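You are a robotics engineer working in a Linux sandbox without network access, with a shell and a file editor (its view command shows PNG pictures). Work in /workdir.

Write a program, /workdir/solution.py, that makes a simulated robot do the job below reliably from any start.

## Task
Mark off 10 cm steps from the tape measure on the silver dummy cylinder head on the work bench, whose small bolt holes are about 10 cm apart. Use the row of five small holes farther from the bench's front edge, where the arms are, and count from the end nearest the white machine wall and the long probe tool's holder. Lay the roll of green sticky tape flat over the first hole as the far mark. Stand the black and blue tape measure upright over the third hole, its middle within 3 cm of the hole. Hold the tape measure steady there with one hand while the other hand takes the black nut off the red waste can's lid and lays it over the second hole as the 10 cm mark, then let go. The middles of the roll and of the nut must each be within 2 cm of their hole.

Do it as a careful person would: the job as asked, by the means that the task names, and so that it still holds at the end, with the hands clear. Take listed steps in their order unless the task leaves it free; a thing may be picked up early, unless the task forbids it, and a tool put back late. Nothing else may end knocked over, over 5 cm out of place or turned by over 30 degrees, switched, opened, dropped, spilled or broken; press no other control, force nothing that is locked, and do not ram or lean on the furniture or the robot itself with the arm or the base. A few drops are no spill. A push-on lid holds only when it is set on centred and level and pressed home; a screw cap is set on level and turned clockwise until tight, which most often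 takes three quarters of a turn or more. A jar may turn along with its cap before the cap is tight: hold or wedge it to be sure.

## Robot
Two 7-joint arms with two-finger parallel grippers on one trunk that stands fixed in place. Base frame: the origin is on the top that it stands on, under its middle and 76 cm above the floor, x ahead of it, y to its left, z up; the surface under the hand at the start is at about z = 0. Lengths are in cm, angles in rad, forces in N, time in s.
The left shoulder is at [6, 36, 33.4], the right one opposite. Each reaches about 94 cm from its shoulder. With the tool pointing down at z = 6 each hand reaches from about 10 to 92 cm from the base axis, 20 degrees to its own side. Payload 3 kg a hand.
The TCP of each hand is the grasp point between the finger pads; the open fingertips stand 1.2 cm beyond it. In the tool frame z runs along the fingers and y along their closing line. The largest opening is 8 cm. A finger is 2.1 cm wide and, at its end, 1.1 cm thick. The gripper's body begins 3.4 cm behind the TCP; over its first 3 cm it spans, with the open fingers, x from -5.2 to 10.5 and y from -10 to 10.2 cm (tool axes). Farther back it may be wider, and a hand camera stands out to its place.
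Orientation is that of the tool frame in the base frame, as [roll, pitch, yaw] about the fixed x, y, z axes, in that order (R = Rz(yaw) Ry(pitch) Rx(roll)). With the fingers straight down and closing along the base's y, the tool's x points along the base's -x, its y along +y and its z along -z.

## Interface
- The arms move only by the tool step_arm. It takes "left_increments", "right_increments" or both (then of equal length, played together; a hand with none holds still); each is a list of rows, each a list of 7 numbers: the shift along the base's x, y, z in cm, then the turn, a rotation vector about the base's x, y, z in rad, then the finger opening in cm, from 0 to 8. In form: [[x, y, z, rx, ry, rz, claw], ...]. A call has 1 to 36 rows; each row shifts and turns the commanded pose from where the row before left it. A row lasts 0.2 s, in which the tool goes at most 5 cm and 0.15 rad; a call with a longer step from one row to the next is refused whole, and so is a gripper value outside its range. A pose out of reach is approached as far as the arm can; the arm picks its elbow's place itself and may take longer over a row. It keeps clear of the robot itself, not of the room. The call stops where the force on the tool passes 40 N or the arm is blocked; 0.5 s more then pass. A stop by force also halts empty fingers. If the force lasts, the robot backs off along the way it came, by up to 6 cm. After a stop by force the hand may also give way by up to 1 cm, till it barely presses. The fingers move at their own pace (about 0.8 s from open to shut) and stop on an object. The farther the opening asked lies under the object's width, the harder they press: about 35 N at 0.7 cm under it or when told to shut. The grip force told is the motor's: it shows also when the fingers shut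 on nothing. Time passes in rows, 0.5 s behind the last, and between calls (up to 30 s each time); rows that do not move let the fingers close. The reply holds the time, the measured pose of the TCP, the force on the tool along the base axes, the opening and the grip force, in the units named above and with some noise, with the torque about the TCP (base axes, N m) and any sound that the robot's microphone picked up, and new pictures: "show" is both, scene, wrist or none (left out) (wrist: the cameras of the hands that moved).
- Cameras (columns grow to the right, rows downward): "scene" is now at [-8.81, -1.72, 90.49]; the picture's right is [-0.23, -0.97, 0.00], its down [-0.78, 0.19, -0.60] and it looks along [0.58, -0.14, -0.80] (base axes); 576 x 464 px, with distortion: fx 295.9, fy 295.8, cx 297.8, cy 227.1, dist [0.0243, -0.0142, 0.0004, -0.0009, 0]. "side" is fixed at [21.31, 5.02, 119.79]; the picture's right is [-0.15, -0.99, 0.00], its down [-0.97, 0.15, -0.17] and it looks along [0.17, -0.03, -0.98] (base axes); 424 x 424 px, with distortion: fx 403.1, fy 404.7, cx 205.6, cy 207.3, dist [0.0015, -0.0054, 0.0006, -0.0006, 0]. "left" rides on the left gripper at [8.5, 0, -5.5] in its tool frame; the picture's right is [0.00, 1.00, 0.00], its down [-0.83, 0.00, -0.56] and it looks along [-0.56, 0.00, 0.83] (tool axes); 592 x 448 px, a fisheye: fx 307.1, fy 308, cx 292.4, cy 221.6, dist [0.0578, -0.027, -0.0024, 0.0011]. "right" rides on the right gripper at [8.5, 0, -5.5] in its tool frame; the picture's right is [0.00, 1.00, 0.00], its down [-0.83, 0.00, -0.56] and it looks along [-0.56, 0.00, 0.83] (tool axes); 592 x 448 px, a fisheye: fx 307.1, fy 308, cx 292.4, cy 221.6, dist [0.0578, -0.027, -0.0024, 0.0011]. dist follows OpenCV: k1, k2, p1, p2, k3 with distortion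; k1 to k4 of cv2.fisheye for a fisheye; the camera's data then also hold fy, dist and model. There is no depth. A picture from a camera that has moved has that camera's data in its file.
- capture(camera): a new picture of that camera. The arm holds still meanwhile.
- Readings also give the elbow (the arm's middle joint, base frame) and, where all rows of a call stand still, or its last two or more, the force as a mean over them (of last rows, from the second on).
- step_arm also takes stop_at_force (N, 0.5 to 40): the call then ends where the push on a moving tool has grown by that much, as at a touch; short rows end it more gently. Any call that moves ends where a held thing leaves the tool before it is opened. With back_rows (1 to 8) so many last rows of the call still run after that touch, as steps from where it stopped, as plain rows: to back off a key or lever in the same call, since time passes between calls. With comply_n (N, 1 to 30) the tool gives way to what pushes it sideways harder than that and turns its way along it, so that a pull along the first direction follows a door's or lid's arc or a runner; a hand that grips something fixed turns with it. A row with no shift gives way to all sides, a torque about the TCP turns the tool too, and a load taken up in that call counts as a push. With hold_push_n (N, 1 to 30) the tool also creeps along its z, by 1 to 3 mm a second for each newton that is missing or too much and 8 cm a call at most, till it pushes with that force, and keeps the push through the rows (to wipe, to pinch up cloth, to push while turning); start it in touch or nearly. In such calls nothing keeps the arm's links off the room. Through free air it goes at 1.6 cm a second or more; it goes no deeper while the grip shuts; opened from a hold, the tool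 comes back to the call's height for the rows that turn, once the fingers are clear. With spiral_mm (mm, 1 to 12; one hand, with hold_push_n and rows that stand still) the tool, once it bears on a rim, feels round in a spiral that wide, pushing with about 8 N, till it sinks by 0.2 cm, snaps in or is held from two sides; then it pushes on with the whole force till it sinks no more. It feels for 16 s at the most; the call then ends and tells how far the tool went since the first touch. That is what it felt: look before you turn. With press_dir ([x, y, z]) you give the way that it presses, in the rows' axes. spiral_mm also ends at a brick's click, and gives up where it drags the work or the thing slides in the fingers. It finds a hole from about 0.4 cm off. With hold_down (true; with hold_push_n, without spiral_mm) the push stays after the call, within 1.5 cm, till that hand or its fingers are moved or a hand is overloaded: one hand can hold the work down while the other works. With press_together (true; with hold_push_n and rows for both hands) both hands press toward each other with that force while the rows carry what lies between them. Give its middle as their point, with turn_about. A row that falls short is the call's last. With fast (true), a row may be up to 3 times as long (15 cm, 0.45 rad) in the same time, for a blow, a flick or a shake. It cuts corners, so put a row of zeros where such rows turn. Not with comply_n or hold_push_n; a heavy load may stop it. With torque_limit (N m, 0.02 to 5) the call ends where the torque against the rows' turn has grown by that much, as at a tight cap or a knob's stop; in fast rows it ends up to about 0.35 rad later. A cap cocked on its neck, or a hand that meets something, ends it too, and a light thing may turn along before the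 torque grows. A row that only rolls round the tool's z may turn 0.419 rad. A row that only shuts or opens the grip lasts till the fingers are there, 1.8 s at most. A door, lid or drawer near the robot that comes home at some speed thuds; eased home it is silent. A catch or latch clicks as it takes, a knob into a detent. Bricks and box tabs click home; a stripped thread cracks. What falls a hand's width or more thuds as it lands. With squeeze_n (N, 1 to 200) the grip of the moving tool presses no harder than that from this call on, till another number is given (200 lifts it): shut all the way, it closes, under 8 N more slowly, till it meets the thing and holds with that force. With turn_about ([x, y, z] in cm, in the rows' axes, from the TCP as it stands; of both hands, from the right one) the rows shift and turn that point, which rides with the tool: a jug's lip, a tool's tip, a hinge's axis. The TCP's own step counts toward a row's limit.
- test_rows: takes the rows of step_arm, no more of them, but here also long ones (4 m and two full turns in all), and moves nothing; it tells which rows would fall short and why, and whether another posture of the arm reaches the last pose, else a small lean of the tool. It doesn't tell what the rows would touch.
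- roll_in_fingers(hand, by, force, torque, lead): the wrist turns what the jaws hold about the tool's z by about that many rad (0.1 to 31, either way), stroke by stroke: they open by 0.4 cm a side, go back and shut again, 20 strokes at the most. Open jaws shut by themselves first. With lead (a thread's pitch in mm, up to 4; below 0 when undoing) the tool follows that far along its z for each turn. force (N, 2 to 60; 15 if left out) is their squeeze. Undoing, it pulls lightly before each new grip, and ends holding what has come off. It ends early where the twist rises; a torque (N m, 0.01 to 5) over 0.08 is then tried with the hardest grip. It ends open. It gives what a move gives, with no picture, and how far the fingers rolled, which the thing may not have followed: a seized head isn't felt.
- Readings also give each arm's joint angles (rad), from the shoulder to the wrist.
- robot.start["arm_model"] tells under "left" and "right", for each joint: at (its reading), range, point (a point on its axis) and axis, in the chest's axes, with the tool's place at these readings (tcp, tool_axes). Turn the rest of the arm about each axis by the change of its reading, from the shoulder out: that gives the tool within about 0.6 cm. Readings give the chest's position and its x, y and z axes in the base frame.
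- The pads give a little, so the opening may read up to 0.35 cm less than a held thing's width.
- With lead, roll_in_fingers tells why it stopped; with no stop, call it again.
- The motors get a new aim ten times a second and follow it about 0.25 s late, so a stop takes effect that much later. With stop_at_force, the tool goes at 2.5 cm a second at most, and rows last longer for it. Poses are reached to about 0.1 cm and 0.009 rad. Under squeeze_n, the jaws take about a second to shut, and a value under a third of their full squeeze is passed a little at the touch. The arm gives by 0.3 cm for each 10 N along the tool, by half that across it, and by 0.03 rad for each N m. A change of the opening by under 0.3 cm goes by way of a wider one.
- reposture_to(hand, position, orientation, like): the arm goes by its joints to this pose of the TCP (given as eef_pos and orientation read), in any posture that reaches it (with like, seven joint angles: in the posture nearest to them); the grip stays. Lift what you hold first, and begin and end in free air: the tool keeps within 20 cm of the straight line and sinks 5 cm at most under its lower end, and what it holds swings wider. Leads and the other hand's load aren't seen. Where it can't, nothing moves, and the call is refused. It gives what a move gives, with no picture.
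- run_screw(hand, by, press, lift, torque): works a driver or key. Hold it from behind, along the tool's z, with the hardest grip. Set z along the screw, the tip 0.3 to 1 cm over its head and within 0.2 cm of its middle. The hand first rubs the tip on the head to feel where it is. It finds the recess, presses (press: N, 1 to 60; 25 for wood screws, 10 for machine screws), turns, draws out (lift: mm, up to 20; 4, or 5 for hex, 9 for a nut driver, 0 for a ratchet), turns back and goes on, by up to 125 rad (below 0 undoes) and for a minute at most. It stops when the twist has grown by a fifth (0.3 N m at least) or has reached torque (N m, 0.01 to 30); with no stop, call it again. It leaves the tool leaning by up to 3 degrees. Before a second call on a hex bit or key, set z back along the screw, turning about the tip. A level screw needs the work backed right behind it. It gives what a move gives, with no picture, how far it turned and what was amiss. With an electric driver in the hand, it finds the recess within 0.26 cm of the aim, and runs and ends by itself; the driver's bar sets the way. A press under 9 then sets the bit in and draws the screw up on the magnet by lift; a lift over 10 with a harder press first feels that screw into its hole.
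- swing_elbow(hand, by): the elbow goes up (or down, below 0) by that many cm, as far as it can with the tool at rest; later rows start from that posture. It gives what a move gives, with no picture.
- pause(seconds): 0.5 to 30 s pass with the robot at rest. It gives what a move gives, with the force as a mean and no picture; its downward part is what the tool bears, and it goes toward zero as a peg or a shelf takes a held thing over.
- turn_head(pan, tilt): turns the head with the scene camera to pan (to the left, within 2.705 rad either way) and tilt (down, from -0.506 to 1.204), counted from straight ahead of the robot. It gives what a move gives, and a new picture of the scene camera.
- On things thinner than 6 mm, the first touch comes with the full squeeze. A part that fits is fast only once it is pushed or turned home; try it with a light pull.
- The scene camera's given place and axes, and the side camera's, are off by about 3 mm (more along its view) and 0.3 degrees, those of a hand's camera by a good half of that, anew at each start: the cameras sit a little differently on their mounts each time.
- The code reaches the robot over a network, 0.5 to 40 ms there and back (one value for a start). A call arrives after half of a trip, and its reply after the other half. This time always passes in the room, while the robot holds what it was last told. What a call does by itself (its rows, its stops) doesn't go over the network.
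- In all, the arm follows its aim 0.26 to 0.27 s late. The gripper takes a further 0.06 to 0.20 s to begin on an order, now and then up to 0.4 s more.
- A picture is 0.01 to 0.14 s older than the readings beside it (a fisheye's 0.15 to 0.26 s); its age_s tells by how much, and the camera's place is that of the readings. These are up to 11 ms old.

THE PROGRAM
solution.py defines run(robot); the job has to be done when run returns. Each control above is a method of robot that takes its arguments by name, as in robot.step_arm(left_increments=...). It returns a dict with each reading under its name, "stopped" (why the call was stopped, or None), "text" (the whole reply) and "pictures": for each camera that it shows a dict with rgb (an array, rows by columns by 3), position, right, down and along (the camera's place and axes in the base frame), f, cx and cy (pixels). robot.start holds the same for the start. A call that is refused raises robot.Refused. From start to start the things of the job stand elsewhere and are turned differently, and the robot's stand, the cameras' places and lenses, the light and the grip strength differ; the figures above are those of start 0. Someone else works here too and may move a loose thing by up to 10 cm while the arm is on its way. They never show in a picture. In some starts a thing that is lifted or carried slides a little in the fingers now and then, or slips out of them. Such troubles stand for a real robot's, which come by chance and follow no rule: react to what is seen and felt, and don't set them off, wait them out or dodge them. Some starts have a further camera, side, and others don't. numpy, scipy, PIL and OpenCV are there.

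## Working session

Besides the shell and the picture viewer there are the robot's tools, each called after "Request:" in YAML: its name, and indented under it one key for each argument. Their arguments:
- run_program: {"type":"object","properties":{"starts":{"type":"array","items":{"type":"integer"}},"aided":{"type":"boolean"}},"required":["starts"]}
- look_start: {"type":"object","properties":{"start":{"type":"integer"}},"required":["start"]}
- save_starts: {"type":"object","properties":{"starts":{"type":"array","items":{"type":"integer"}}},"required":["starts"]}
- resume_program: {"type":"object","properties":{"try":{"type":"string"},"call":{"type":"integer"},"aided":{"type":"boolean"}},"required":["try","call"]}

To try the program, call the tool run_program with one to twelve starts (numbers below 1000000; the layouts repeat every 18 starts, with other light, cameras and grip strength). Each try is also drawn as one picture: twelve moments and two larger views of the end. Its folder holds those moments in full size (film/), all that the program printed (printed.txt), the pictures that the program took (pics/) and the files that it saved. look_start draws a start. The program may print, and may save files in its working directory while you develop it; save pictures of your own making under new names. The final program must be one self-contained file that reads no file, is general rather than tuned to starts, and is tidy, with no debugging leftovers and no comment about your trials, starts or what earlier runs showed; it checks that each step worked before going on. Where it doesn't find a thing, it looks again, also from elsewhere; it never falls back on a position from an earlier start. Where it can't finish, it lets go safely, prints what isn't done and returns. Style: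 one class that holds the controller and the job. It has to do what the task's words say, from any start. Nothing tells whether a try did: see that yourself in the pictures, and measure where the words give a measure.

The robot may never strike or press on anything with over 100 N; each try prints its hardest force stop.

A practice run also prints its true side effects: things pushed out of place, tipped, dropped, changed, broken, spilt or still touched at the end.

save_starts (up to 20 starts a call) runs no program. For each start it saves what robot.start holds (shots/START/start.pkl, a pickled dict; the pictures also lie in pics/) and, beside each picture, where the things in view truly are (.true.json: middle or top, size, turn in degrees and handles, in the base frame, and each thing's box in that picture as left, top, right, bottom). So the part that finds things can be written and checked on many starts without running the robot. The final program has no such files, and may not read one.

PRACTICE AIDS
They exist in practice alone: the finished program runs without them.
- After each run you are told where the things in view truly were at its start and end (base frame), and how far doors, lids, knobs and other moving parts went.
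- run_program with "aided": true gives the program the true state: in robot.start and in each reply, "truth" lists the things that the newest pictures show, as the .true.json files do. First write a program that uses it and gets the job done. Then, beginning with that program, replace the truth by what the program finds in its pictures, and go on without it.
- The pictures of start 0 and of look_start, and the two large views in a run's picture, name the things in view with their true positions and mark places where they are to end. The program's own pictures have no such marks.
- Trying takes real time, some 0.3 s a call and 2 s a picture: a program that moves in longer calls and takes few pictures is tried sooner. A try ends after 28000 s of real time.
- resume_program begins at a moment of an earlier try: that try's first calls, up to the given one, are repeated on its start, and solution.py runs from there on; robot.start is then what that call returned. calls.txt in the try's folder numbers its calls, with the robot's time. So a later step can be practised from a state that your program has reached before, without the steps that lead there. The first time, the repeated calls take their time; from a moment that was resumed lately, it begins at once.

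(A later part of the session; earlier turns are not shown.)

```bash
cd /workdir && cat src_v6/e_job.py src/f_run.py
```

```text
    # ---- Taking and putting ----

    def hole(self, thing):
        return self.head.middle - HOLE_OF[thing] * PITCH * self.head.axes[:, 1]

    def on_lid(self, thing):
        return self.clues[thing][2] > DISH_Z - 1 and apart(self.clues[thing], self.can) < LID_R

    def grips(self, thing, hand, place):
        """The ways to grip a thing as it rests, such that it can be set down again."""
        lines, opening, leans, twists, slants, _, _ = GRIPS[thing]
        directions = lines[:, :3] @ place.axes.T
        line, lean, twist, slant, share = combinations(
            np.flatnonzero(abs(directions[:, 2]) < 0.6), leans, twists, slants, (0, 0.55, 1, -0.55))
        (x, y, z), (play, costs) = directions[line].T, lines[line, 4:].T
        yaw = usable_yaw(hand, np.degrees(np.arctan2(-x, y)) + twist)
        side = np.degrees(np.arcsin(z)) + slant
        poses = np.c_[np.tile(place.middle, (len(yaw), 1)), yaw, lean, side]
        tools = tool_axes(poses)
        back = PAD + np.maximum(extent(thing, -tools[..., 2] @ place.axes) - THROAT + play / 2, 0)
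        poses = shifted(poses, (share * play)[:, None] * tools[..., 0] - back[:, None] * tools[..., 2])
        tips = carried(finger_balls(FINGER_TIP, 2 * HALF[thing][1] + 0.5), poses)
        floor = np.maximum(self.floor_under(tips[..., :3]), place.middle[2] - extent(thing, -place.axes[2]))
        rise = np.maximum((floor - tips[..., 2] + tips[..., 3]).max(1) + 0.3 * (thing != NUT), 0)
        poses = shifted(poses, rise[:, None] * UP)
        needs, landing = landing_leans(thing, tools.swapaxes(1, 2) @ place.axes)
        costs = (costs + 0.012 * abs(lean) + 0.1 * abs(side) + 0.06 * abs(slant) + 0.005 * twist ** 2
                 + 0.003 * abs(yaw) + 0.6 * abs(share * play) + 1.6 * rise / HALF[thing][2]
                 + (landing + 0.04 * np.maximum(abs(needs) - 20, 0)).min(1))
        return Choices(np.where(rise < 1.6, costs, np.inf), poses, backed(poses, HOVER), opening)

    @staticmethod
    def holds(thing, hand, place):
        """The ways to hold the standing tape measure that leave the second hole free."""
        lean, yaw = combinations((12, 15, 18), usable_yaw(hand, heading_of(place.axes) % 180))
        poses = np.c_[place.middle + 1.5 * UP - 0.8 * turned(yaw)[..., 0], yaw, lean, 0 * yaw]
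        return Choices(0.1 * abs(lean - 18), poses, backed(poses, HOVER), 6.0)

    def landings(self, hand, load, spot):
        """The ways to set a load down on a spot; the tape measure is to stand along the row."""
        thing, (middle, axes), _ = load
        leans, costs = landing_leans(thing, axes)
        side, turn, share = combinations(np.flatnonzero(np.isfinite(costs)), np.arange(0, 360, 5),
                                         np.linspace(-1, 1, 9))
        yaw = usable_yaw(hand, heading_of(self.head.axes) + turn)
        lean = leans[side] + share * GRIPS[thing].tip
        poses = np.c_[np.tile(spot, (len(yaw), 1)), yaw, lean, 0 * yaw]
        tools = tool_axes(poses)
        landed = tools @ axes
        poses = shifted(poses, extent(thing, -landed[:, 2])[:, None] * UP - tools @ middle)
        costs = costs[side] + 2.5 * abs(share) + 0.03 * np.maximum(abs(lean) - 20, 0)
        costs += 0.02 * abs(yaw + 90) if self.steadying else 0.003 * abs(yaw)
        if thing == TAPE:
            askew = np.arccos(np.minimum(abs(landed[..., 0] @ self.head.axes[:, 1]), 1))
            costs += np.minimum(6 * askew, 3) + 2 * np.maximum(landed[:, 0, 2], 0)
        return Choices(costs, poses, shifted(poses, LIFT * UP), parting(load))

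    def prospect(self, thing, hand, start, joints):
        """The cost of taking a thing to its hole from a stance."""
        other = self.other_arm(hand) if self.steadying else None
        choices = self.grips(thing, hand, self.seen[thing])
        cost, index, joints = self.rate(hand, thing, choices, start, joints, other)
        if index is None:
            return np.inf
        landings = self.landings(hand, load_of(thing, self.seen[thing], choices.poses[index]),
                                 self.hole(thing))
        return cost + min(self.rate(hand, thing, landings, choices.hovers[index], joints, other)[0], 20)

    def make_ready(self, thing):
        """Picks the hand and the posture that suit the thing best, and sends the other hand aside."""
        stances = [(hand, posture) for hand in self.free_hands()
                   for posture in (None, ELBOW_IN[hand], ELBOW_OUT[hand])]
        costs = [(self.prospect(thing, hand, self.aim[hand], self.joints(hand)) if posture is None
                  else self.prospect(thing, hand, REST[hand], np.array(posture)) + 0.3) + (hand == "left")
                 for hand, posture in stances]
        if np.isinf(min(costs)):
            del self.seen[thing]
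            raise Trouble(f"there is no room for a hand at the {thing}")
        hand, posture = stances[int(np.argmin(costs))]
        if other_hand(hand) in self.free_hands():
            self.travel(other_hand(hand), ASIDE[other_hand(hand)])
        if posture is not None:
            self.rest(hand, posture)
        return hand

    def approach(self, thing, hand, grips):
        """Brings open fingers just over the thing, following it if it has been moved."""
        for attempt in range(TRIES):
            place = self.seen[thing]
            choices = grips(thing, hand, place)
            chosen, way = self.choose(hand, thing, choices)
            self.set_claw(hand, choices.opening)
            self.move(hand, *way)
            pose, along = chosen, tool_axes(chosen)[:, 2]
            depth = (chosen[:3] - place.middle) @ along + extent(thing, -along @ place.axes) + TIP
            for back in (HOVER, max(depth + 1, LIFT)):
                self.move(hand, backed(pose, back), pace=1.5)
                now = self.sight(thing, hand)
                if now is None or has_moved(thing, place, now, 1 + attempt / 3):
                    self.move(hand, backed(pose, HOVER))
                    break
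                pose = shifted(chosen, now.middle - place.middle)
            else:
                self.move(hand, backed(pose, back), pace=1.0)
                return pose
            if now is None:
                raise Trouble(f"the {thing} is no longer where it was")
        raise Trouble(f"the {thing} doesn't stay in one place")

    def pinch_nut(self, hand):
        """Shuts the fingers low on the nut. While they sit on its corners, turns it and tries anew."""
        self.set_claw(hand, NUT_CLEAR)
        self.feel(hand, shifted(self.aim[hand], -0.8 * UP), pace=0.06, force=2.5)
        self.move(hand, shifted(self.aim[hand], 0.06 * UP))
        self.set_claw(hand, 0.0)
        start, body = self.aim[hand], self.hand_balls(hand, NUT_CLEAR, tips=False)
        strokes = np.array([[start, start + (0, 0, 0, turn, 0, 0)] for turn in (-12, 12)])
        gaps = self.sweep(hand, strokes, self.joints(hand), body, self.other_arm(hand), NUT)[0]
        for _ in range(4):
            if gaps.max() > 0 and NUT_FLATS < self.opening(hand) < NUT_CLEAR:
                self.feel(hand, strokes[gaps.argmax(), 1], pace=0.3, force=5.0)
                self.set_claw(hand, NUT_CLEAR)
                self.move(hand, start)
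                self.set_claw(hand, 0.0)

    def clasp(self, thing, hand):
        """Shuts the fingers. Returns the thing as a load if they sit squarely on it, else None."""
        if thing == NUT:
            self.pinch_nut(hand)
        self.set_claw(hand, 0.0)
        load = load_of(thing, self.seen[thing], self.measured(hand))
        return load if 0.96 * load.width - 0.4 < self.opening(hand) < 1.09 * load.width else None

    def deepen(self, hand, load):
        """Slides the nut to the flat middle of the lid, where the fingers get lower, and takes it anew."""
        way = np.array([self.aim[hand], np.r_[self.can, self.aim[hand][2:]]])
        body = self.hand_balls(hand, load.width, tips=False)
        if self.sweep(hand, way[None], self.joints(hand), body, ignore=NUT)[0] < 0.3:
            return load
        self.feel(hand, way[1], pace=0.2, force=5.0)
        self.seen[NUT] = place_of(load, self.measured(hand))
        return self.clasp(NUT, hand)

    def grip(self, thing, hand, grips):
        """Closes the hand on the thing where it rests, and returns it as a load."""
        pose, opening, load = self.approach(thing, hand, grips), self.claw[hand], None
        if thing == NUT:
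            self.feel(hand, shifted(pose, UP), pace=0.25)
            self.feel(hand, shifted(pose, -0.5 * UP), pace=0.08, force=2.5)
        else:
            self.feel(hand, pose, pace=0.25, force=4.0)
        if self.aim[hand][2] < pose[2] + max(0.6, 0.3 * HALF[thing][2]):
            load = self.clasp(thing, hand)
        if load and thing == NUT and self.on_lid(NUT):
            load = self.deepen(hand, load)
        if load is None:
            self.set_claw(hand, opening)
            self.move(hand, backed(self.aim[hand], HOVER), pace=1.5)
            raise Trouble(f"the fingers missed the {thing}")
        self.failures = 0
        return load

    def put(self, hand, spot):
        """Carries the held thing to the spot, lowers it till it rests there and lets go."""
        load = self.held[hand]
        pose, way = self.choose(hand, load.thing, self.landings(hand, load, spot))
        self.move(hand, *way, pace=2.5)
        self.feel(hand, shifted(pose, UP), pace=0.25)
        self.set_down(hand, shifted(pose, -2 * UP))

    def set_down(self, hand, lowest):
        """Lowers the load till it sinks no more, opens the fingers and draws them back."""
        for _ in range(TRIES):
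            before = self.aim[hand][2]
            if not self.feel(hand, lowest, pace=0.1) or before - self.aim[hand][2] < 0.1:
                break
        load = self.held.pop(hand)
        self.seen[load.thing] = place_of(load, self.measured(hand))
        self.clues[load.thing] = self.seen[load.thing].middle
        self.set_claw(hand, parting(load))
        self.move(hand, backed(self.aim[hand], HOVER), pace=1.5)

    def put_back(self, hand):
        """Returns the load to where it was taken from, or else sets it down under the hand."""
        thing = self.held[hand].thing
        spot = self.clues[thing] - HALF[thing][2] * UP
        with suppress(Trouble):
            self.put(hand, spot)
        if hand in self.held:
            self.set_down(hand, shifted(self.aim[hand], -self.aim[hand][2] * UP))

    # ---- The job ----

    def in_place(self, thing):
        """Tells whether the thing was laid and is seen to rest over its hole the right way up."""
        if thing in self.unlaid or thing not in self.seen:
            return False
        middle, axes = self.seen[thing]
        squareness = abs(axes[2, 2])
        if thing == TAPE:
            squareness = min(axes[2, 2], abs(axes[:, 0] @ self.head.axes[:, 1]))
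        return (apart(middle, self.hole(thing)) < 0.7 * TOLERANCE[thing] and squareness > 0.95
                and abs(middle[2] - PLATE_Z - HALF[thing][2]) < 1.2)

    def bring(self, thing, offset=0.0):
        """Takes the thing, puts it over its hole or that far beyond, and looks where it lies."""
        self.inspected = False
        hand = self.make_ready(thing)
        self.held[hand] = self.grip(thing, hand, self.grips)
        del self.seen[thing]
        self.unlaid.add(thing)
        self.put(hand, self.hole(thing) + offset * self.head.axes[:, 0])
        place = self.sight(thing, hand)
        if not offset and (place is None or apart(place.middle, self.hole(thing)) < 0.5 * TOLERANCE[thing]):
            self.unlaid.remove(thing)

    def steady_tape(self):
        self.travel("left", ASIDE["left"])
        self.rest("right", ELBOW_OUT["right"])
        self.grip(TAPE, "right", self.holds)
        self.steadying = True

    def release_tape(self):
        """Lets go of the tape measure once the other hand is out of the way."""
        with suppress(Trouble):
            self.travel("left", REST["left"])
        self.steadying = False
        self.set_claw("right", 6.0)
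        self.move("right", backed(self.aim["right"], HOVER), pace=1.5)

    def inspect(self):
        """Looks over all three marks."""
        self.travel("right", np.r_[self.hole(NUT) + 18 * UP, 0, 0, 0])
        view = self.look("right")
        for thing in HOLE_OF:
            self.find(thing, view, self.hole(thing), 12)
        self.inspected = True

    def missing(self):
        return [thing for thing in HOLE_OF if not self.in_place(thing)]

    def step(self):
        """Does the first part of the job that isn't done."""
        missing = self.missing()
        stranded = missing == [NUT] and self.failures > 2 and not self.on_lid(NUT)
        if self.steadying and (missing != [NUT] or stranded or self.opening("right") < HALF[TAPE][1]):
            self.release_tape()
        elif not missing:
            self.inspect()
        elif missing[0] not in self.seen:
            self.search(missing[0])
        elif stranded:
            self.bring(NUT, offset=3.0)
        elif missing == [NUT] and not self.steadying:
            self.steady_tape()
        else:
            self.bring(missing[0])

    def recover(self):
        """After a trouble: shuns the pose that failed and gets the hand empty and clear."""
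        hand = self.mover
        if self.attempt is not None:
            self.shunned.append(self.attempt)
        if hand in self.held:
            self.put_back(hand)
        elif hand in self.free_hands() and self.room_gaps(self.aim[hand][:3]) < 10:
            self.feel(hand, backed(self.aim[hand], 6), pace=0.5, force=8.0)

    def work(self):
        self.survey()
        for _ in range(MOST_STEPS):
            if self.inspected and not self.missing():
                return
            if self.failures > MOST_FAILURES:
                break
            self.attempt = None
            try:
                self.step()
            except self.troubles as trouble:
                print(f"Trying again: {trouble}.")
                self.failures += 1
                with suppress(*self.troubles):
                    self.recover()
        raise GiveUp("too many tries have failed")

    def withdraw(self):
        """Lets go of all that the hands hold and takes them clear."""
        for hand in list(self.held):
            with suppress(*self.troubles):
                self.put_back(hand)
        with suppress(*self.troubles):
            if self.steadying:
                self.release_tape()
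        for hand in HANDS:
            with suppress(*self.troubles):
                self.travel(hand, REST[hand])

    def run(self):
        try:
            self.work()
        except (GiveUp, *self.troubles) as reason:
            print(f"Giving up: {reason}.")
        self.withdraw()
        for thing in self.missing():
            print(f"Not done: the {thing} isn't seen over hole {HOLE_OF[thing] + 1}.")
        if not self.missing():
            print("Done: the roll, the nut and the tape measure mark the first three holes.")


def run(robot):
    Marker(robot).run()
```

```bash
cd /workdir && cat src/b_look.py src/d_find.py
```

```text
def ring(radius, count, middle=(0.0, 0.0), first=0.0):
    angles = np.radians(first) + np.arange(count) * 2 * np.pi / count
    return middle + radius * np.c_[np.cos(angles), np.sin(angles)]


def rectangle(half_length, half_width):
    return np.array([(1, -1), (1, 1), (-1, 1), (-1, -1)]) * (half_length, half_width)


def edge_table(points, first, second, lengths, colour, gains, probe=1.0):
    """Points on edges between two faces, with the contrast in one colour that each should show.

    The gains tell how much more of the colour lies on the first face's side where only that face,
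    only the second, or both are seen. With no probe to either side, the colour itself counts.
    """
    lengths = lengths / np.linalg.norm(np.cross(first, second), axis=-1)
    rest = np.broadcast_to([colour, probe, 0, *gains], (len(points), 6))
    return np.c_[*np.broadcast_arrays(points, first, second), np.broadcast_to(lengths, len(points)), rest]


def patches(points, normals, colour, weight):
    """Points on a surface that should show the colour."""
    normals = np.broadcast_to(normals, points.shape)
    return edge_table(points, normals, np.cross(normals, (0.5, 0.7, 0.3)), weight, colour, (1, 0, 1), 0.0)


def loop(corners, height, colour, gains, pieces=1):
    """The edges round a level face that looks away from the thing's middle."""
    steps = np.roll(corners, -1, 0) - corners
    lengths = np.linalg.norm(steps, axis=1)
    sides = np.c_[steps[:, ::-1] * (1, -1), 0 * lengths] / lengths[:, None]
    return np.vstack([edge_table(np.c_[corners + share * steps, height + 0 * lengths],
                                 np.copysign(1, height) * UP, sides, lengths / pieces, colour, gains)
                      for share in (np.arange(pieces) + 0.5) / pieces])


def painted(corners, heights, colour, gain=1.0, pieces=1):
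    return np.vstack([loop(corners, height, colour, (gain, 0, gain), pieces) for height in heights])


def prism(corners, half, colour, gains=(1, -1, 0), pieces=1, uprights=2):
    """The edges of an upright prism."""
    sides = loop(corners, half, colour, gains)[:, 6:9]
    return np.vstack([loop(corners, height, colour, gains, pieces) for height in (half, -half)] + [
        edge_table(np.c_[corners, np.full(len(corners), (2 * share - 1) * half)],
                   np.roll(sides, 1, 0), sides, 2 * half / uprights, colour, (1, -1, 0))
        for share in (np.arange(uprights) + 0.5) / uprights])


def outline(corners, colour, step=1.0):
    """The edges of the convex solid round the corners, which show where they bound it."""
    hull, parts = ConvexHull(corners), []
    for face, corner in np.ndindex(hull.neighbors.shape):
        other = hull.neighbors[face, corner]
        first, second = hull.equations[[face, other], :3]
        if face < other and first @ second < 0.9999:
            start, end = corners[np.delete(hull.simplices[face], corner)]
            length = np.linalg.norm(end - start)
            points = np.linspace(start, end, 2 * int(length / step) + 3)[1::2]
            parts.append(edge_table(points, first, second, length / len(points), colour, (1, -1, 0)))
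    return np.vstack(parts)


def slab(corners, half):
    return np.vstack([np.c_[corners, np.full(len(corners), height)] for height in (half, -half)])


def placed(edges, axes, middle=(0.0, 0.0, 0.0)):
    points, first, second = (edges[:, column:column + 3] @ axes.T for column in (0, 3, 6))
    return np.c_[points + middle, first, second, edges[:, 9:]]


def colour_maps(rgb):
    """How dark, brown, green, blue, red and like the tape measure's case each pixel is.

    A step of one is about a plain contrast. Print on a blue face counts as blue.
    """
    light = np.log(cv2.GaussianBlur(rgb.astype(np.float32), (0, 0), 0.7) + 8)
    red, green, blue = np.moveaxis(light, -1, 0)
    grey = np.ptp(light, axis=-1) < 0.25
    red, blue = (shade - np.median((shade - green)[grey]) for shade in (red, blue))
    tints = [(red - blue - 0.1) / 0.08, (green - np.maximum(red, blue) - 0.22) / 0.1,
             (blue - np.maximum(red, green) - 0.17) / 0.1, (red - green - 0.14) / 0.07]
    tints = np.clip(tints, -1.5, 1.5)
    labels = np.zeros(grey.shape, np.uint8)
    for border in cv2.findContours(np.uint8(tints[2] > 0), cv2.RETR_EXTERNAL, cv2.CHAIN_APPROX_SIMPLE)[0]:
        cv2.fillConvexPoly(labels, cv2.convexHull(border), 1)
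    tints[2][(cv2.erode(labels, np.ones((3, 3))) > 0) & (tints[0] < 0.5)] = 1.5
    case = cv2.morphologyEx(np.maximum(tints[0], tints[2] - 0.3), cv2.MORPH_CLOSE, np.ones((5, 5)))
    return np.array([-(red + green) / 0.7, *tints, case])


def pixels(view, points):
    """Column and row of points given in a fisheye camera's own axes."""
    x, y, z = np.moveaxis(points, -1, 0)
    radius = np.hypot(x, y) + 1e-6
    angle = np.arctan2(radius, z)
    scale = angle * np.polyval([*view.distortion[::-1], 1], np.minimum(angle, 1.4) ** 2) / radius
    return view.focal[0] * scale * x + view.centre[0], view.focal[1] * scale * y + view.centre[1]


def match(view, edges, middles, axes, slack):
    """For each place, how well the picture shows the edges there, from -1 to 1."""
    points, first, second = edges[:, :3], edges[:, 3:6], edges[:, 6:9]
    lengths, colours, probe, gains = edges[:, 9], edges[:, 10], edges[:, 11], edges[:, 12:]
    rays = (view.position - middles)[:, None] @ axes - points
    distances = np.linalg.norm(rays, axis=-1)
    faces, others = (np.einsum("pek,ek->pe", rays, normals) / distances for normals in (first, second))
    across = faces[..., None] * second - others[..., None] * first
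    size = np.linalg.norm(across, axis=-1) + 1e-6
    weights = gains[np.arange(len(edges)), (faces > 0) + 2 * (others > 0)] * lengths * size
    weights *= np.where(gains[:, 2] != 0, 1, np.clip(3 * faces, 0, 1))
    across *= (probe * np.maximum(slack, 1.1 * distances / view.focal[0]) / size)[..., None]
    _, height, width = view.maps.shape
    shades = []
    for probes in (points - across, points + across):
        columns, rows = pixels(view, (probes @ axes.swapaxes(1, 2) + (middles - view.position)[:, None])
                               @ view.axes)
        rows = np.clip(rows, 0, height - 2) + colours * height
        shades.append(cv2.remap(view.maps.reshape(-1, width), columns.astype(np.float32),
                                rows.astype(np.float32), cv2.INTER_LINEAR, borderValue=np.nan))
    contrast = np.nan_to_num(np.tanh(shades[0] - probe * shades[1]))
    return (weights * contrast).sum(1) / (abs(weights).sum(1) + 1e-6)


def climb(merit, spread, rounds, count):
    """Finds the change with the most merit by narrowing a cloud that spans the rows of spread."""
    random, mean, shape = np.random.default_rng(0), np.zeros(len(spread)), np.eye(len(spread))
    for step in range(rounds):
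        changes = random.multivariate_normal(mean, shape, count, method="eigh")
        changes[0] = mean
        best = changes[np.argsort(-merit(changes @ spread, step / (rounds - 1)))[:count // 6]]
        shape = 0.35 * shape + 0.65 * (best - mean).T @ (best - mean) / len(best)
        mean = best.mean(0)
    return mean @ spread


def fit(view, look, place, loose):
    """Slides and turns a place till the picture shows the thing best. Returns its match and the place.

    A loose place may also come nearer to the camera or go farther, and tip if the thing can.
    """
    def changed(changes):
        turns = Rotation.from_rotvec(changes[..., 3:]).as_matrix()
        return place.middle + changes[..., :3], turns @ place.axes

    def merit(changes, late):
        return match(view, look.edges, *changed(changes), look.slack * max(1 - 1.3 * late, 0.15))

    spread = np.diag([look.slack, look.slack, 0, 0, 0, look.turn])
    if loose:
        spread[2, :3] = 0.08 * (view.position - place.middle)
        spread[3, 3] = spread[4, 4] = look.tip
    change = climb(merit, spread, 18 if loose else 12, 120 if loose else 60)
    return match(view, look.edges, *changed(change[None]), 0.15 * look.slack)[0], Place(*changed(change))

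    # ---- Seeing ----

    def look(self, hand):
        """A view through the hand's camera, blanked where it shows the hand itself."""
        picture = self.robot.capture(camera=hand)["pictures"][hand]
        position = np.array(picture["position"])
        axes = np.array([picture["right"], picture["down"], picture["along"]]).T
        view = View(position, axes, (picture["f"], picture["fy"]), (picture["cx"], picture["cy"]),
                    picture["dist"], colour_maps(picture["rgb"]))
        hidden = np.ones(view.maps.shape[1:], np.uint8)
        hidden[2:int(picture["cy"] + picture["fy"] / 2), 2:-2] = 0
        balls = np.vstack([finger_balls(box, self.opening(hand)) for box in (FINGER_TIP, FINGER_ROOT)])
        for side in (-1, 1):
            finger = carried(balls[side * balls[:, 1] > 0], self.measured(hand))[:, :3]
            hull = cv2.convexHull(np.int32(np.column_stack(pixels(view, (finger - position) @ axes))))
            cv2.fillConvexPoly(hidden, hull, 1)
            cv2.polylines(hidden, [hull], True, 1, 30)
        view.maps[:, hidden > 0] = np.nan
        return view

    def in_view(self, view, points):
        """Which points show in the picture, with neither the head nor the can before them."""
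        columns, rows = np.clip(pixels(view, (points - view.position) @ view.axes), 0,
                                np.array(view.maps.shape)[2:0:-1, None] - 1).astype(int)
        lines = points + np.linspace(0.03, 0.9, 20)[:, None, None] * (view.position - points)
        return np.isfinite(view.maps[0, rows, columns]) & (lines[..., 2] > self.floor_under(lines)).all(0)

    def guesses(self, thing, view, around, reach):
        """The few resting places near a point at which the picture looks most like the thing."""
        edges, postures, slack = LOOKS[thing][:3]
        steps = np.arange(-reach, reach, 1.5 * slack)
        spots = np.stack(np.meshgrid(around[0] + steps, around[1] + steps, 0.0), -1).reshape(-1, 3)
        spots[:, 2] = self.floor_under(spots)
        spots = spots[(spots[:, 0] > 15) & self.in_view(view, spots + 2 * HALF[thing][2] * UP)]
        if not len(spots):
            return
        lifts = [extent(thing, -axes[2]) * UP for axes in postures]
        scores = np.array([match(view, edges[::1 + len(edges) // 80], spots + lift, axes[None], slack)
                           for axes, lift in zip(postures, lifts)])
        for _ in range(8):
            posture, spot = np.unravel_index(scores.argmax(), scores.shape)
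            yield Place(spots[spot] + lifts[posture], postures[posture])
            near = np.linalg.norm(spots - spots[spot], axis=1) < 4 * slack
            scores[:, near] -= 0.06
            scores[posture, near] = -1

    def find(self, thing, view, around, reach):
        """Notes and returns the place where the view shows the thing near a point, or None."""
        def fitted(place, loose):
            score, place = fit(view, LOOKS[thing], place, loose)
            if loose:
                foot = place.middle - extent(thing, -place.axes[2]) * UP
                sunk, afloat = self.floor_under(foot) - foot[2], self.room_gaps(foot)
                score -= 0.11 if thing == NUT else 0.04
                score -= 0.2 * max(sunk - 0.3, 0) + 0.1 * max(afloat - 0.3, 0)
            if thing == TAPE:
                score -= 0.15 * abs(place.axes[2, 0]) + 0.03 * (1 - place.axes[2, 2])
            if last and apart(place.middle, last[0].middle) < 1.5:
                score += 0.04
            return score, place

        last = [self.seen.pop(thing)] if thing in self.seen else []
        fits = sorted((fitted(place, loose) for place in [*last, *self.guesses(thing, view, around, reach)]
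                       for loose in range(1 + (thing in HOLE_OF))), key=lambda found: -found[0])
        if thing in HOLE_OF:
            fits += [fitted(place, True) for _, place in fits[:3]]
        self.fits = sorted(fits, key=lambda found: -found[0])
        score, place = max(fits, key=lambda found: found[0], default=(0, None))
        if score > LOOKS[thing].enough:
            self.seen[thing], self.clues[thing] = place, place.middle
        return self.seen.get(thing)

    def sight(self, thing, hand):
        """Looks again at a thing that was last seen near the hand."""
        return self.find(thing, self.look(hand), self.seen[thing].middle, 12)

    def lookouts(self, thing, hand, spot, distance):
        """Poses from which the hand's camera sees a spot at a slant."""
        yaw, lean, farther = combinations(np.arange(0, 360, 20), (-20, -6, 6, 18), (0, 4, 8))
        poses = np.c_[np.tile(spot, (len(yaw), 1)), usable_yaw(hand, yaw), lean, 0 * yaw]
        poses = backed(poses, distance + farther[:, None])
        cameras = poses[:, :3] + tool_axes(poses) @ CAMERA
        lines = spot + np.linspace(0.15, 0.9, 12)[:, None, None] * (cameras - spot)
        blind = self.room_gaps(lines, thing).min(0) < 0.5
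        return Choices(0.02 * abs(lean - 6) + 0.1 * farther + 3 * blind, poses, poses, self.claw[hand])

    def look_at(self, thing, spot, distance):
        """A view of a spot by the nearest free hand that can get there, or None."""
        for hand in sorted(self.free_hands(), key=lambda hand: apart(self.aim[hand], spot)):
            with suppress(Trouble):
                self.move(hand, *self.choose(hand, thing, self.lookouts(thing, hand, spot, distance))[1])
                self.set_claw(hand, 8.0)
                return self.look(hand)
        return None

    def search(self, thing):
        """Looks for a thing from place after place, outward from where it was last known to be."""
        distance, reach = 8 + 4 * HALF[thing][0], 9 + 3 * HALF[thing][0]
        clue = self.clues.get(thing, self.hole(thing) + 15 * AHEAD)
        spots = np.column_stack([*combinations(*[np.arange(-90, 91, 3)] * 2, 0)]) + clue
        spots[:, 2] = self.floor_under(spots) + HALF[thing][2]
        spots = spots[(abs(spots[:, 0] - 47) < 27) & (self.room_gaps(spots + 5 * UP) > 0)]
        odds = 1 / (1 + (np.linalg.norm((spots - clue)[:, :2], axis=1) / 6) ** 3)
        for _ in range(MOST_LOOKS):
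            spot = spots[odds.argmax()]
            view = self.look_at(thing, spot, distance)
            offsets = np.linalg.norm(spots - spot, axis=1)
            odds[offsets < 5] *= 0.7 if view else 0.05
            if view:
                if self.find(thing, view, spot, reach):
                    return
                odds[(offsets < reach) & self.in_view(view, spots)] *= 0.15
                self.shunned.append(self.attempt)
        raise GiveUp(f"the {thing} is nowhere to be seen")

    def survey(self):
        """Finds the head, the can and the things round them from high over the bench."""
        views = {}
        for hand in HANDS:
            self.rest(hand, ELBOW_IN[hand])
        for shift in ((0, 0, 0), (0, 8, 2), (0, -10, 2), (5, 0, 6)):
            for hand, things in (("left", (CAN, POT, SPONGE, ROLL)), ("right", (HEAD, BAR, TAPE))):
                missing = [thing for thing in things if thing not in self.seen]
                if missing:
                    self.travel(hand, shifted(REST[hand], shift))
                    views[hand] = self.look(hand)
                for thing in missing:
                    self.find(thing, views[hand], self.aim[hand], 40)
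        for thing in (HEAD, CAN):
            if thing not in self.seen:
                raise GiveUp(f"the {thing} is nowhere to be seen")
        self.head, self.can = self.seen.pop(HEAD), self.seen.pop(CAN).middle[:2]
        self.clues[NUT] = np.r_[self.can, DISH_Z]
        self.find(NUT, views["left"], self.can, LID_R)
```

```bash
cd /workdir && cat src/z_dev.py src/z_fumble.py t31.py mock.py
```

```text
import pickle,time
NAMES={'insulating tape':ROLL,'tape measure':TAPE,'black nut':NUT,'setting bar':BAR,'waste can lid':CAN,'steel oil pot':POT}
LOG=open('log.txt','w')
def log(*a): print(*a,file=LOG,flush=True)
def r1(a,n=1): return np.round(a,n).tolist()
class Spy:
    def __init__(s,r): s.r=r; s.last=None; s.calls=0; s.start=r.start; s.Refused=r.Refused
    def __getattr__(s,k):
        def f(**a): s.calls+=1; s.last=getattr(s.r,k)(**a); return s.last
        return f
KEYS='aim claw head can seen clues held unlaid steadying inspected failures mover attempt shunned state arms'.split()
def plain(v):
    if isinstance(v,Place): return ('P',v.middle,v.axes)
    if isinstance(v,Load): return ('L',v.thing,plain(v.place),v.width)
    if isinstance(v,dict): return {k:plain(x) for k,x in v.items() if k not in('pictures','truth','text')}
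    return v
def rich(v):
    if isinstance(v,tuple) and v[0]=='P': return Place(*v[1:])
    if isinstance(v,tuple) and v[0]=='L': return Load(v[1],rich(v[2]),v[3])
    if isinstance(v,dict): return {k:rich(x) for k,x in v.items()}
    return v
class Dev(Marker):
    n=0; T={}
    def look(s,hand):
        v=Marker.look(s,hand); o=s.robot.last; T=o.get('truth') or []; T=T['things'] if isinstance(T,dict) else T
        s.T={t['name']:t for t in T}; s.n+=1
        pickle.dump(dict(cam=hand,pic=o['pictures'][hand],truth=s.T,held=dict((h,v[0]) for h,v in s.held.items()),opening={h:s.opening(h) for h in HANDS},aim={h:s.measured(h) for h in HANDS}),open(f'snap{s.n:03d}.pkl','wb'))
        return v
    def find(s,thing,view,around,reach):
        p=Marker.find(s,thing,view,around,reach); t=[t for n,t in s.T.items() if NAMES.get(n)==thing]
        sc,q=s.fits[0] if s.fits else (0,Place(np.zeros(3),np.eye(3)))
        sec=max([a for a,o in s.fits if apart(o.middle,q.middle)>2.5],default=0)
        log(f' find#{s.n} {thing} {"" if p else "NOT "}{sc:.2f}/{sec:.2f} {r1(q.middle,2)} yaw {heading_of(q.axes):.0f} tilt {np.degrees(np.arccos(np.clip(q.axes[2,2],-1,1))):.0f}',*([f"| err {r1(q.middle-t[0]['centre'],2)} yaw {t[0].get('yaw')} tilt {t[0].get('tilt')}"] if t else []))
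        return p
    def step(s):
        pickle.dump({k:plain(getattr(s,k)) for k in KEYS},open(f'state{s.robot.calls:03d}.pkl','wb'))
        log('STEP call',s.robot.calls,'t',s.state['t'],'missing',s.missing(),'steady',s.steadying,'cpu %.0f'%time.process_time())
        try: Marker.step(s)
        except s.troubles as e: log('TROUBLE',e); raise
    def choose(s,hand,thing,ch):
        p,w=Marker.choose(s,hand,thing,ch); log(' choose',hand,thing,r1(p,2),r1(w[:,:4],0)); return p,w
    def in_reach(s,hand,way):
        r=Marker.in_reach(s,hand,way)
        if not r: log(' not in reach',s.robot.test_rows(**{hand+'_increments':s.rows(hand,way)})['text']); print('NIR',hand)
        return r
    def play(s,hand,poses,**k):
        try: r=Marker.play(s,hand,poses,**k)
        finally:
            st=s.state; notes=[l for l in st['text'].split('\n') if any(w in l for w in('leant','sound','hardest','heard','slid','short','thud'))]
            log(f"  t{st['t']} {hand} {r1(s.measured(hand),2)} w{s.opening(hand)} F{st[hand+'_ft_force']} M{st[hand+'_torque']} q {r1(s.joints(hand))}",(st['stopped'] or '')[:110],notes or '')
        return r
RESUME=None
def make(robot,cls):
    spy=Spy(robot)
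    if RESUME is None: return cls(spy)
    import base64
    st=pickle.loads(base64.b64decode(RESUME[1])); spy.start={**st['state'],**robot.start}; m=cls(spy); spy.calls=RESUME[0]
    for k,v in st.items(): setattr(m,k,rich(v))
    m.state.update(robot.start); m.survey=lambda:None
    return m
def run(robot):
    m=make(robot,Dev); m.run()
    print('END t',m.state['t'],'cpu %.0f'%time.process_time(),'hole1',m.head and r1(m.head.middle))


class Fumble(Dev):
    todo=None; left=None
    def move(s,hand,*way,pace=3.5):
        if s.todo is None:
            s.todo={ROLL:1,TAPE:1,NUT:1}; s.rng=np.random.default_rng(int(abs(s.robot.start['left_eef_pos'][0]*s.robot.start['right_eef_pos'][1])*1000))
        if hand in s.held and len(way)>2 and s.todo[s.held[hand].thing]:
            s.todo[s.held[hand].thing]-=1
            s.left=np.linalg.norm(np.diff(np.array(way)[:,:3],axis=0),axis=1).sum()*s.rng.uniform(0.15,0.9)
        Dev.move(s,hand,*way,pace=pace)
    def play(s,hand,poses,**k):
        if s.left is None: return Dev.play(s,hand,poses,**k)
        d=np.cumsum(np.linalg.norm(np.diff(np.array([s.aim[hand],*poses])[:,:3],axis=0),axis=1)); n=int(np.searchsorted(d,s.left)); s.left=None
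        first=max(0,n-25)
        if first: Dev.play(s,hand,poses[:first])
        rows=s.rows(hand,poses[first:n+4])
        for r in rows[n-first:]: r[6]=parting(s.held[hand])
        s.state.update(s.robot.step_arm(**{hand+'_increments':rows})); s.aim[hand]=s.measured(hand)
        log('FUMBLE',s.held[hand].thing,r1(poses[n][:4]))
        return Dev.play(s,hand,[s.aim[hand]]*6)
def run(robot):
    m=make(robot,Fumble); m.run()
    print('END t',m.state['t'],'cpu %.0f'%time.process_time(),'hole1',m.head and r1(m.head.middle))
import sys
from mock import *
fam=sys.argv[1]
G=GRIPS[ROLL]
if fam=='F0': GRIPS[ROLL]=G._replace(lines=lines_along(fan(12),6.1,0),slants=(0,-5,5,-10,10),leans=range(-45,46,9))
if fam=='F1': GRIPS[ROLL]=G._replace(lines=np.vstack([lines_along(fan(12),1.35,0,0,(s*4.6,s*2.4)) for s in(1,-1)]),slants=(0,-5,5,-10,10),leans=range(-30,31,10))
if fam=='F2': GRIPS[ROLL]=G._replace(lines=np.vstack([lines_along(fan(12),1.35,0,0,(s*2.4,s*2.4)) for s in(1,-1)]),slants=(0,-10,10,-20,20),leans=range(-30,31,10),opening=3.2); HALF[ROLL]=HALF[ROLL]
def hooks(thing,hand,place):
    yaw,lean,side=combinations(np.arange(0,360,15),range(-30,31,10),range(-30,31,10))
    poses=np.c_[np.tile(place.middle,(len(yaw),1)),usable_yaw(hand,yaw),lean,side]; poses=backed(poses,1.0)
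    tilt=np.hypot(lean,side)
    return Choices(np.where(tilt<38,0.03*tilt,np.inf),poses,backed(poses,HOVER),0.0)
def shallow(thing,hand,place):
    yaw,lean,side=combinations(np.arange(0,360,15),range(-30,31,10),range(-30,31,10))
    poses=np.c_[np.tile(place.middle,(len(yaw),1)),usable_yaw(hand,yaw),lean,side]; poses=backed(poses,TIP)
    tips=carried(finger_balls(FINGER_TIP,0),poses)
    poses=shifted(poses,(place.middle[2]+float(sys.argv[2])-(tips[...,2]-tips[...,3]).min(1))[:,None]*UP)
    return Choices(0.03*np.hypot(lean,side),poses,backed(poses,HOVER),0.0)
def rims(thing,hand,place):
    yaw,lean,side,s=combinations(np.arange(0,360,15),range(-30,31,10),range(-20,21,10),(1,-1))
    poses=np.c_[np.tile(place.middle,(len(yaw),1)),usable_yaw(hand,yaw),lean,side]
    poses=shifted(poses,turned(yaw)[...,1]*2.4*s[:,None]); poses=backed(poses,0.8)
    return Choices(0.03*np.hypot(lean,side),poses,backed(poses,HOVER),3.2)
for i,pts in((1,[(45.7,8.7),(46,7.2),(48,7.2),(44.5,7.2),(59.7,20),(47,30)]),(4,[(44.3,8.1),(42,7.2)]),(0,[(38,7.5),(41,7.2),(44,7.2),(59.7,33),(56,36),(59.7,36),(35,33)])):
    f=Fake(i); m=M(f); f.m=m; m.out=[]; m.over={ROLL:Place(np.array([50,0,0.4]),np.eye(3))}; m.survey(); h=m.head.middle[1]
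    for x,v in pts:
        p=m.seen[ROLL]=Place(np.array([x,h+v,0.95]),np.eye(3)); best=(np.inf,None)
        for hand in HANDS:
            for post in(ELBOW_IN[hand],ELBOW_OUT[hand]):
                ch={'F3':hooks,'F4':shallow,'F2':rims}.get(fam,m.grips)(ROLL,hand,p); c,k,_=m.rate(hand,ROLL,ch,REST[hand],np.array(post),None)
                if c<best[0]: best=(c,hand,np.round(ch.poses[k],1).tolist())
        print(fam,i,x,v,'%.1f'%best[0],*best[1:],flush=True)
import sys, pickle, time, numpy as np
from cam import load
src=''.join(open(f'src/{f}.py').read() for f in('a_head','b_look','b_models','c_robot','d_find','e_job'))
exec(compile(src,'all','exec')); open('v/all.py','w').write(src)
np.set_printoptions(precision=2,suppress=True,linewidth=170)
class Fake:
    class Refused(Exception): pass
    def __init__(s,i):
        s.start,_,s.T=load(i); s.m=None; s.floor=-5; s.least=[]
    def test_rows(s,**k): return {'text':'every row is in reach'}
    def reposture_to(s,hand,position,orientation,like):
        q=np.array([like],float)
        for _ in range(5): q,ok=s.m.follow(hand,q,s.m.aim[hand][None])
        s.m.out.append('[%s]'%('in' if tuple(like)==ELBOW_IN[hand] else 'out'))
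        return {hand+'_joint angles':q[0].tolist()}
    def step_arm(s,left_increments=None,right_increments=None,stop_at_force=None):
        h='left' if left_increments else 'right'; m=s.m; q=m.joints(h)[None]; p=m.aim[h][:3].copy(); R=tool_axes(m.aim[h]); other=m.other_arm(h)
        for r in left_increments or right_increments:
            assert np.linalg.norm(r[:3])<=5 and np.linalg.norm(r[3:6])<=0.15,r
            p+=r[:3]; R=Rotation.from_rotvec(r[3:6]).as_matrix()@R
            q,ok=m.follow(h,q,pose_of(p,R)[None])
            if not ok[0]: print('   unreachable',p)
            body=np.concatenate([carried(m.shell,pose_of(p,R)[None]),m.arm_balls(h,q)],1); seen=m.seen; m.seen={}
            s.least.append(m.clearance(body,other)[0]); m.seen=seen
            if stop_at_force and p[2]<s.floor: break
        w=r[6] if r[6]>0 else s.w
        return {'stopped':'touch' if stop_at_force and p[2]<s.floor else None,h+'_eef_pos':p.tolist(),h+'_orientation':Rotation.from_matrix(R).as_euler('xyz').tolist(),h+'_joint angles':q[0].tolist(),h+'_gripper_width':w}
class M(Marker):
    over={}; only=None; ways=False
    def survey(s):
        T=s.robot.T
        for h in HANDS: s.rest(h,ELBOW_IN[h])
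        c=T['dummy head on the bench']['centre']; s.head=Place(np.array([37.8,c[1]+20.3,PLATE_Z]),np.eye(3))
        s.can=np.array(T['waste can lid']['centre'][:2]); s.out.clear()
        b=T.get('setting bar',{'centre':[50,c[1]+1,.8]}); s.seen[BAR]=Place(np.array(b['centre']),turned(91)); s.seen[POT]=Place(np.r_[s.can-(7,28.7),3],np.eye(3)); s.seen[SPONGE]=Place(np.r_[s.can-(12,18.7),1.6],turned(90))
        for n,k in{'insulating tape':ROLL,'tape measure':TAPE,'black nut':NUT}.items():
            s.seen[k]=Place(np.array(T[n]['centre']),turned(T[n]['yaw']))
        for k,p in s.over.items():
            for t in HOLE_OF:
                if t==k: break
                s.seen[t]=Place(s.hole(t)+HALF[t][2]*UP,turned(90)); s.unlaid.remove(t)
            s.seen[k]=Place(p.middle+s.head.middle[1]*LEFT,p.axes)
        s.clues={k:p.middle for k,p in s.seen.items()}
    def missing(s):
        r=Marker.missing(s); return [] if s.over and s.head is not None and not set(r)&set(s.over) else r
    def sight(s,t,h):
        if t in s.unlaid and apart(s.seen[t].middle,s.hole(t))<1:
            a=s.seen[t].axes; k=abs(a[2]).argmax(); a=Rotation.align_vectors(UP,a[:,k]*np.sign(a[2,k]))[0].as_matrix()@a
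            s.seen[t]=Place(np.r_[s.seen[t].middle[:2],PLATE_Z+extent(t,-a[2])],a)
        return s.seen.get(t)
    def look(s,h): return None
    def find(s,t,*a): return s.seen.get(t)
    def search(s,t): raise GiveUp('search')
    def make_ready(s,t):
        t0=time.time(); h=Marker.make_ready(s,t); s.out.append('r%.0fs'%(time.time()-t0)); return h
    def choose(s,h,t,ch):
        t0=time.time(); p,way=Marker.choose(s,h,t,ch); op=ch.opening
        land=h in s.held
        if not land and t in s.seen: s.robot.w=load_of(t,s.seen[t],p).width
        s.robot.floor=p[2] if t==NUT or land else -5
        g,_,q=s.sweep(h,np.array([way]),s.joints(h),s.hand_balls(h,op),s.other_arm(h)); g2,_,q=s.sweep(h,np.array([[way[-1],p]]),q,s.hand_balls(h,op,tips=False),s.other_arm(h),t)
        s.out.append(('->' if land else '| '+t[:4]+' '+h[0]+'%.1f'%s.robot.w)+f'{np.round(p[3:]).astype(int).tolist()} '+(f'{np.round(way[:,:3]).astype(int).tolist() if s.ways else ""} top{max(w[2] for w in way):.0f} ' if land else '')+f'{g[0]:.1f}/{g2[0]:.1f} {time.time()-t0:.0f}s'+(f' z{p[2]:.2f}' if t==NUT and not land else '')); return p,way
    def recover(s): raise GiveUp('trouble')
    def withdraw(s):
        if not s.over: Marker.withdraw(s)
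def one(i,over={},ways=False):
    f=Fake(i); m=globals()["M"](f); f.m=m; m.out=[]; m.over=over; m.ways=ways
    m.run()
    return m
if __name__=='__main__':
  for i in map(int,sys.argv[1:]):
    t0=time.time(); m=one(i,ways=True); print(i,*m.out,'T%.0f'%(time.time()-t0),'least %.1f'%min(m.robot.least),flush=True)
```

```bash
cd /workdir && cp final_v6.py solution.py && ls runs | tail -25 && ls runs/018_start55 | head -50 && grep -v "^  t" runs/018_start55/log.txt | cut -c1-220 | head -40
```

```text
015_start36
015_start37
015_start38
015_start39
016_start37
017_start40
017_start41
017_start42
017_start43
017_start44
017_start45
017_start46
017_start47
017_start48
017_start49
017_start50
017_start51
018_start52
018_start53
018_start54
018_start55
018_start56
018_start57
018_start58
018_start59
calls.txt
film
film.png
log.txt
pics
printed.txt
snap001.pkl
snap002.pkl
snap003.pkl
snap004.pkl
snap005.pkl
snap006.pkl
snap007.pkl
snap008.pkl
snap009.pkl
snap010.pkl
snap011.pkl
snap012.pkl
snap013.pkl
snap014.pkl
snap015.pkl
solution.py
state008.pkl
state031.pkl
state035.pkl
state036.pkl
state039.pkl
state042.pkl
state045.pkl
state048.pkl
state051.pkl
state054.pkl
state057.pkl
state060.pkl
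 find#1 waste can 0.52/0.11 [46.95, 29.57, 14.0] yaw 0 tilt 0 | err [-0.05, -0.23, -13.5] yaw None tilt None
 find#1 oil pot 0.50/0.31 [39.88, 1.03, 3.0] yaw 0 tilt 0
 find#1 sponge 0.57/0.22 [35.23, 11.15, 1.6] yaw 98 tilt 0
 find#1 roll 0.95/0.48 [59.24, -1.25, 0.9] yaw -10 tilt 0 | err [-0.16, -0.05, -0.1] yaw 159.0 tilt 0
 find#2 cylinder head 0.97/0.77 [37.84, -11.58, 11.4] yaw 0 tilt 0
 find#2 setting bar 0.82/0.76 [49.93, -30.96, 0.8] yaw 91 tilt 0 | err [-0.07, -0.06, 0.0] yaw -89.0 tilt 0
 find#2 tape measure 0.57/0.28 [58.88, -19.51, 3.37] yaw -91 tilt 0 | err [-0.02, -0.21, 0.07] yaw -90.0 tilt 1
 find#2 nut 0.74/0.41 [47.86, 28.31, 26.38] yaw 49 tilt 0 | err [-0.24, -0.19, -0.02] yaw -65.0 tilt 0
STEP call 8 t 9.6 missing ['roll', 'tape measure', 'nut'] steady False cpu 30
 choose right roll [58.53, -1.25, 1.67, 0.13, 15.0, 0.0] [[41.0, -34.0, 42.0, -0.0], [44.0, -27.0, 36.0, -0.0], [47.0, -21.0, 29.0, -0.0], [50.0, -14.0, 23.0, 0.0], [53.0, -8.0, 17.0, 0.0], [56.0, -1.0, 10.0, 0.0]]
 find#3 roll 1.01/0.25 [59.6, -1.3, 0.9] yaw -10 tilt 0 | err [0.2, -0.1, -0.1] yaw 159.0 tilt 0
 find#4 roll 0.78/0.35 [58.17, 4.18, 0.69] yaw 7 tilt 1 | err [0.27, -0.02, -0.31] yaw 163.0 tilt 0
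 choose right roll [58.0, 4.18, 1.72, -3.17, 20.0, 0.2] [[57.0, -1.0, 10.0, 0.0], [56.0, -0.0, 10.0, -1.0], [56.0, 1.0, 10.0, -1.0], [56.0, 2.0, 10.0, -2.0], [55.0, 3.0, 10.0, -3.0], [55.0, 4.0, 10.0, -3.0]]
 find#5 roll 1.01/0.27 [58.31, 4.08, 0.69] yaw 2 tilt 1 | err [0.41, -0.12, -0.31] yaw 163.0 tilt 0
 find#6 roll 0.99/0.34 [58.37, 4.09, 0.69] yaw -11 tilt 1 | err [0.47, -0.11, -0.31] yaw 163.0 tilt 0
 choose right roll [37.69, -11.58, 13.42, 0.09, 19.18, 0.0] [[58.0, 4.0, 4.0, -3.0], [53.0, 2.0, 12.0, -2.0], [53.0, 1.0, 13.0, -4.0], [52.0, -1.0, 15.0, -6.0], [47.0, -5.0, 19.0, 1.0], [38.0, -12.0, 16.0, 0.0]]
FUMBLE roll [48.2, -4.3, 17.7, -1.1]
TROUBLE the roll slipped out of the right hand
STEP call 31 t 126.9 missing ['roll', 'tape measure', 'nut'] steady False cpu 77
 choose right roll [44.41, -5.57, 21.24, 0.0, 6.0, 0.0] [[45.0, -6.0, 24.0, 1.0], [45.0, -6.0, 24.0, 1.0], [45.0, -6.0, 23.0, 0.0], [44.0, -6.0, 23.0, 0.0], [44.0, -6.0, 22.0, 0.0], [44.0, -6.0, 21.0, 0.0]]
 find#7 roll 0.80/0.52 [45.93, -2.9, 0.9] yaw -23 tilt 0 | err [0.23, -0.2, -0.1] yaw 163.0 tilt 0
STEP call 35 t 132.4 missing ['roll', 'tape measure', 'nut'] steady False cpu 80
TROUBLE there is no room for a hand at the roll
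STEP call 36 t 139.9 missing ['roll', 'tape measure', 'nut'] steady False cpu 82
 choose right roll [43.8, -2.9, 21.24, 0.0, 6.0, 0.0] [[44.0, -6.0, 27.0, 0.0], [44.0, -5.0, 26.0, 0.0], [44.0, -4.0, 25.0, 0.0], [44.0, -4.0, 24.0, 0.0], [44.0, -3.0, 22.0, 0.0], [44.0, -3.0, 21.0, 0.0]]
 find#8 roll 0.72/0.41 [45.92, -2.87, 0.9] yaw 1 tilt 0 | err [0.22, -0.17, -0.1] yaw 163.0 tilt 0
STEP call 39 t 143.6 missing ['roll', 'tape measure', 'nut'] steady False cpu 86
TROUBLE there is no room for a hand at the roll
STEP call 39 t 143.6 missing ['roll', 'tape measure', 'nut'] steady False cpu 91
 choose right roll [43.78, -2.87, 21.24, 0.0, 6.0, 0.0] [[44.0, -3.0, 21.0, 0.0], [44.0, -3.0, 21.0, 0.0], [44.0, -3.0, 21.0, 0.0], [44.0, -3.0, 21.0, 0.0], [44.0, -3.0, 21.0, 0.0], [44.0, -3.0, 21.0, 0.0]]
 find#9 roll 0.71/0.40 [45.91, -2.87, 0.9] yaw 1 tilt 0 | err [0.21, -0.17, -0.1] yaw 163.0 tilt 0
STEP call 42 t 154.9 missing ['roll', 'tape measure', 'nut'] steady False cpu 95
TROUBLE there is no room for a hand at the roll
STEP call 42 t 154.9 missing ['roll', 'tape measure', 'nut'] steady False cpu 100
 choose right roll [43.77, -2.87, 21.24, 0.0, 6.0, 0.0] [[44.0, -3.0, 21.0, 0.0], [44.0, -3.0, 21.0, 0.0], [44.0, -3.0, 21.0, 0.0], [44.0, -3.0, 21.0, 0.0], [44.0, -3.0, 21.0, 0.0], [44.0, -3.0, 21.0, 0.0]]
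 find#10 roll 0.71/0.43 [45.91, -2.86, 0.9] yaw 1 tilt 0 | err [0.21, -0.16, -0.1] yaw 163.0 tilt 0
STEP call 45 t 167.4 missing ['roll', 'tape measure', 'nut'] steady False cpu 104
TROUBLE there is no room for a hand at the roll
STEP call 45 t 167.4 missing ['roll', 'tape measure', 'nut'] steady False cpu 109
 choose right roll [43.78, -2.86, 21.24, 0.0, 6.0, 0.0] [[44.0, -3.0, 21.0, 0.0], [44.0, -3.0, 21.0, 0.0], [44.0, -3.0, 21.0, 0.0], [44.0, -3.0, 21.0, 0.0], [44.0, -3.0, 21.0, 0.0], [44.0, -3.0, 21.0, 0.0]]
```

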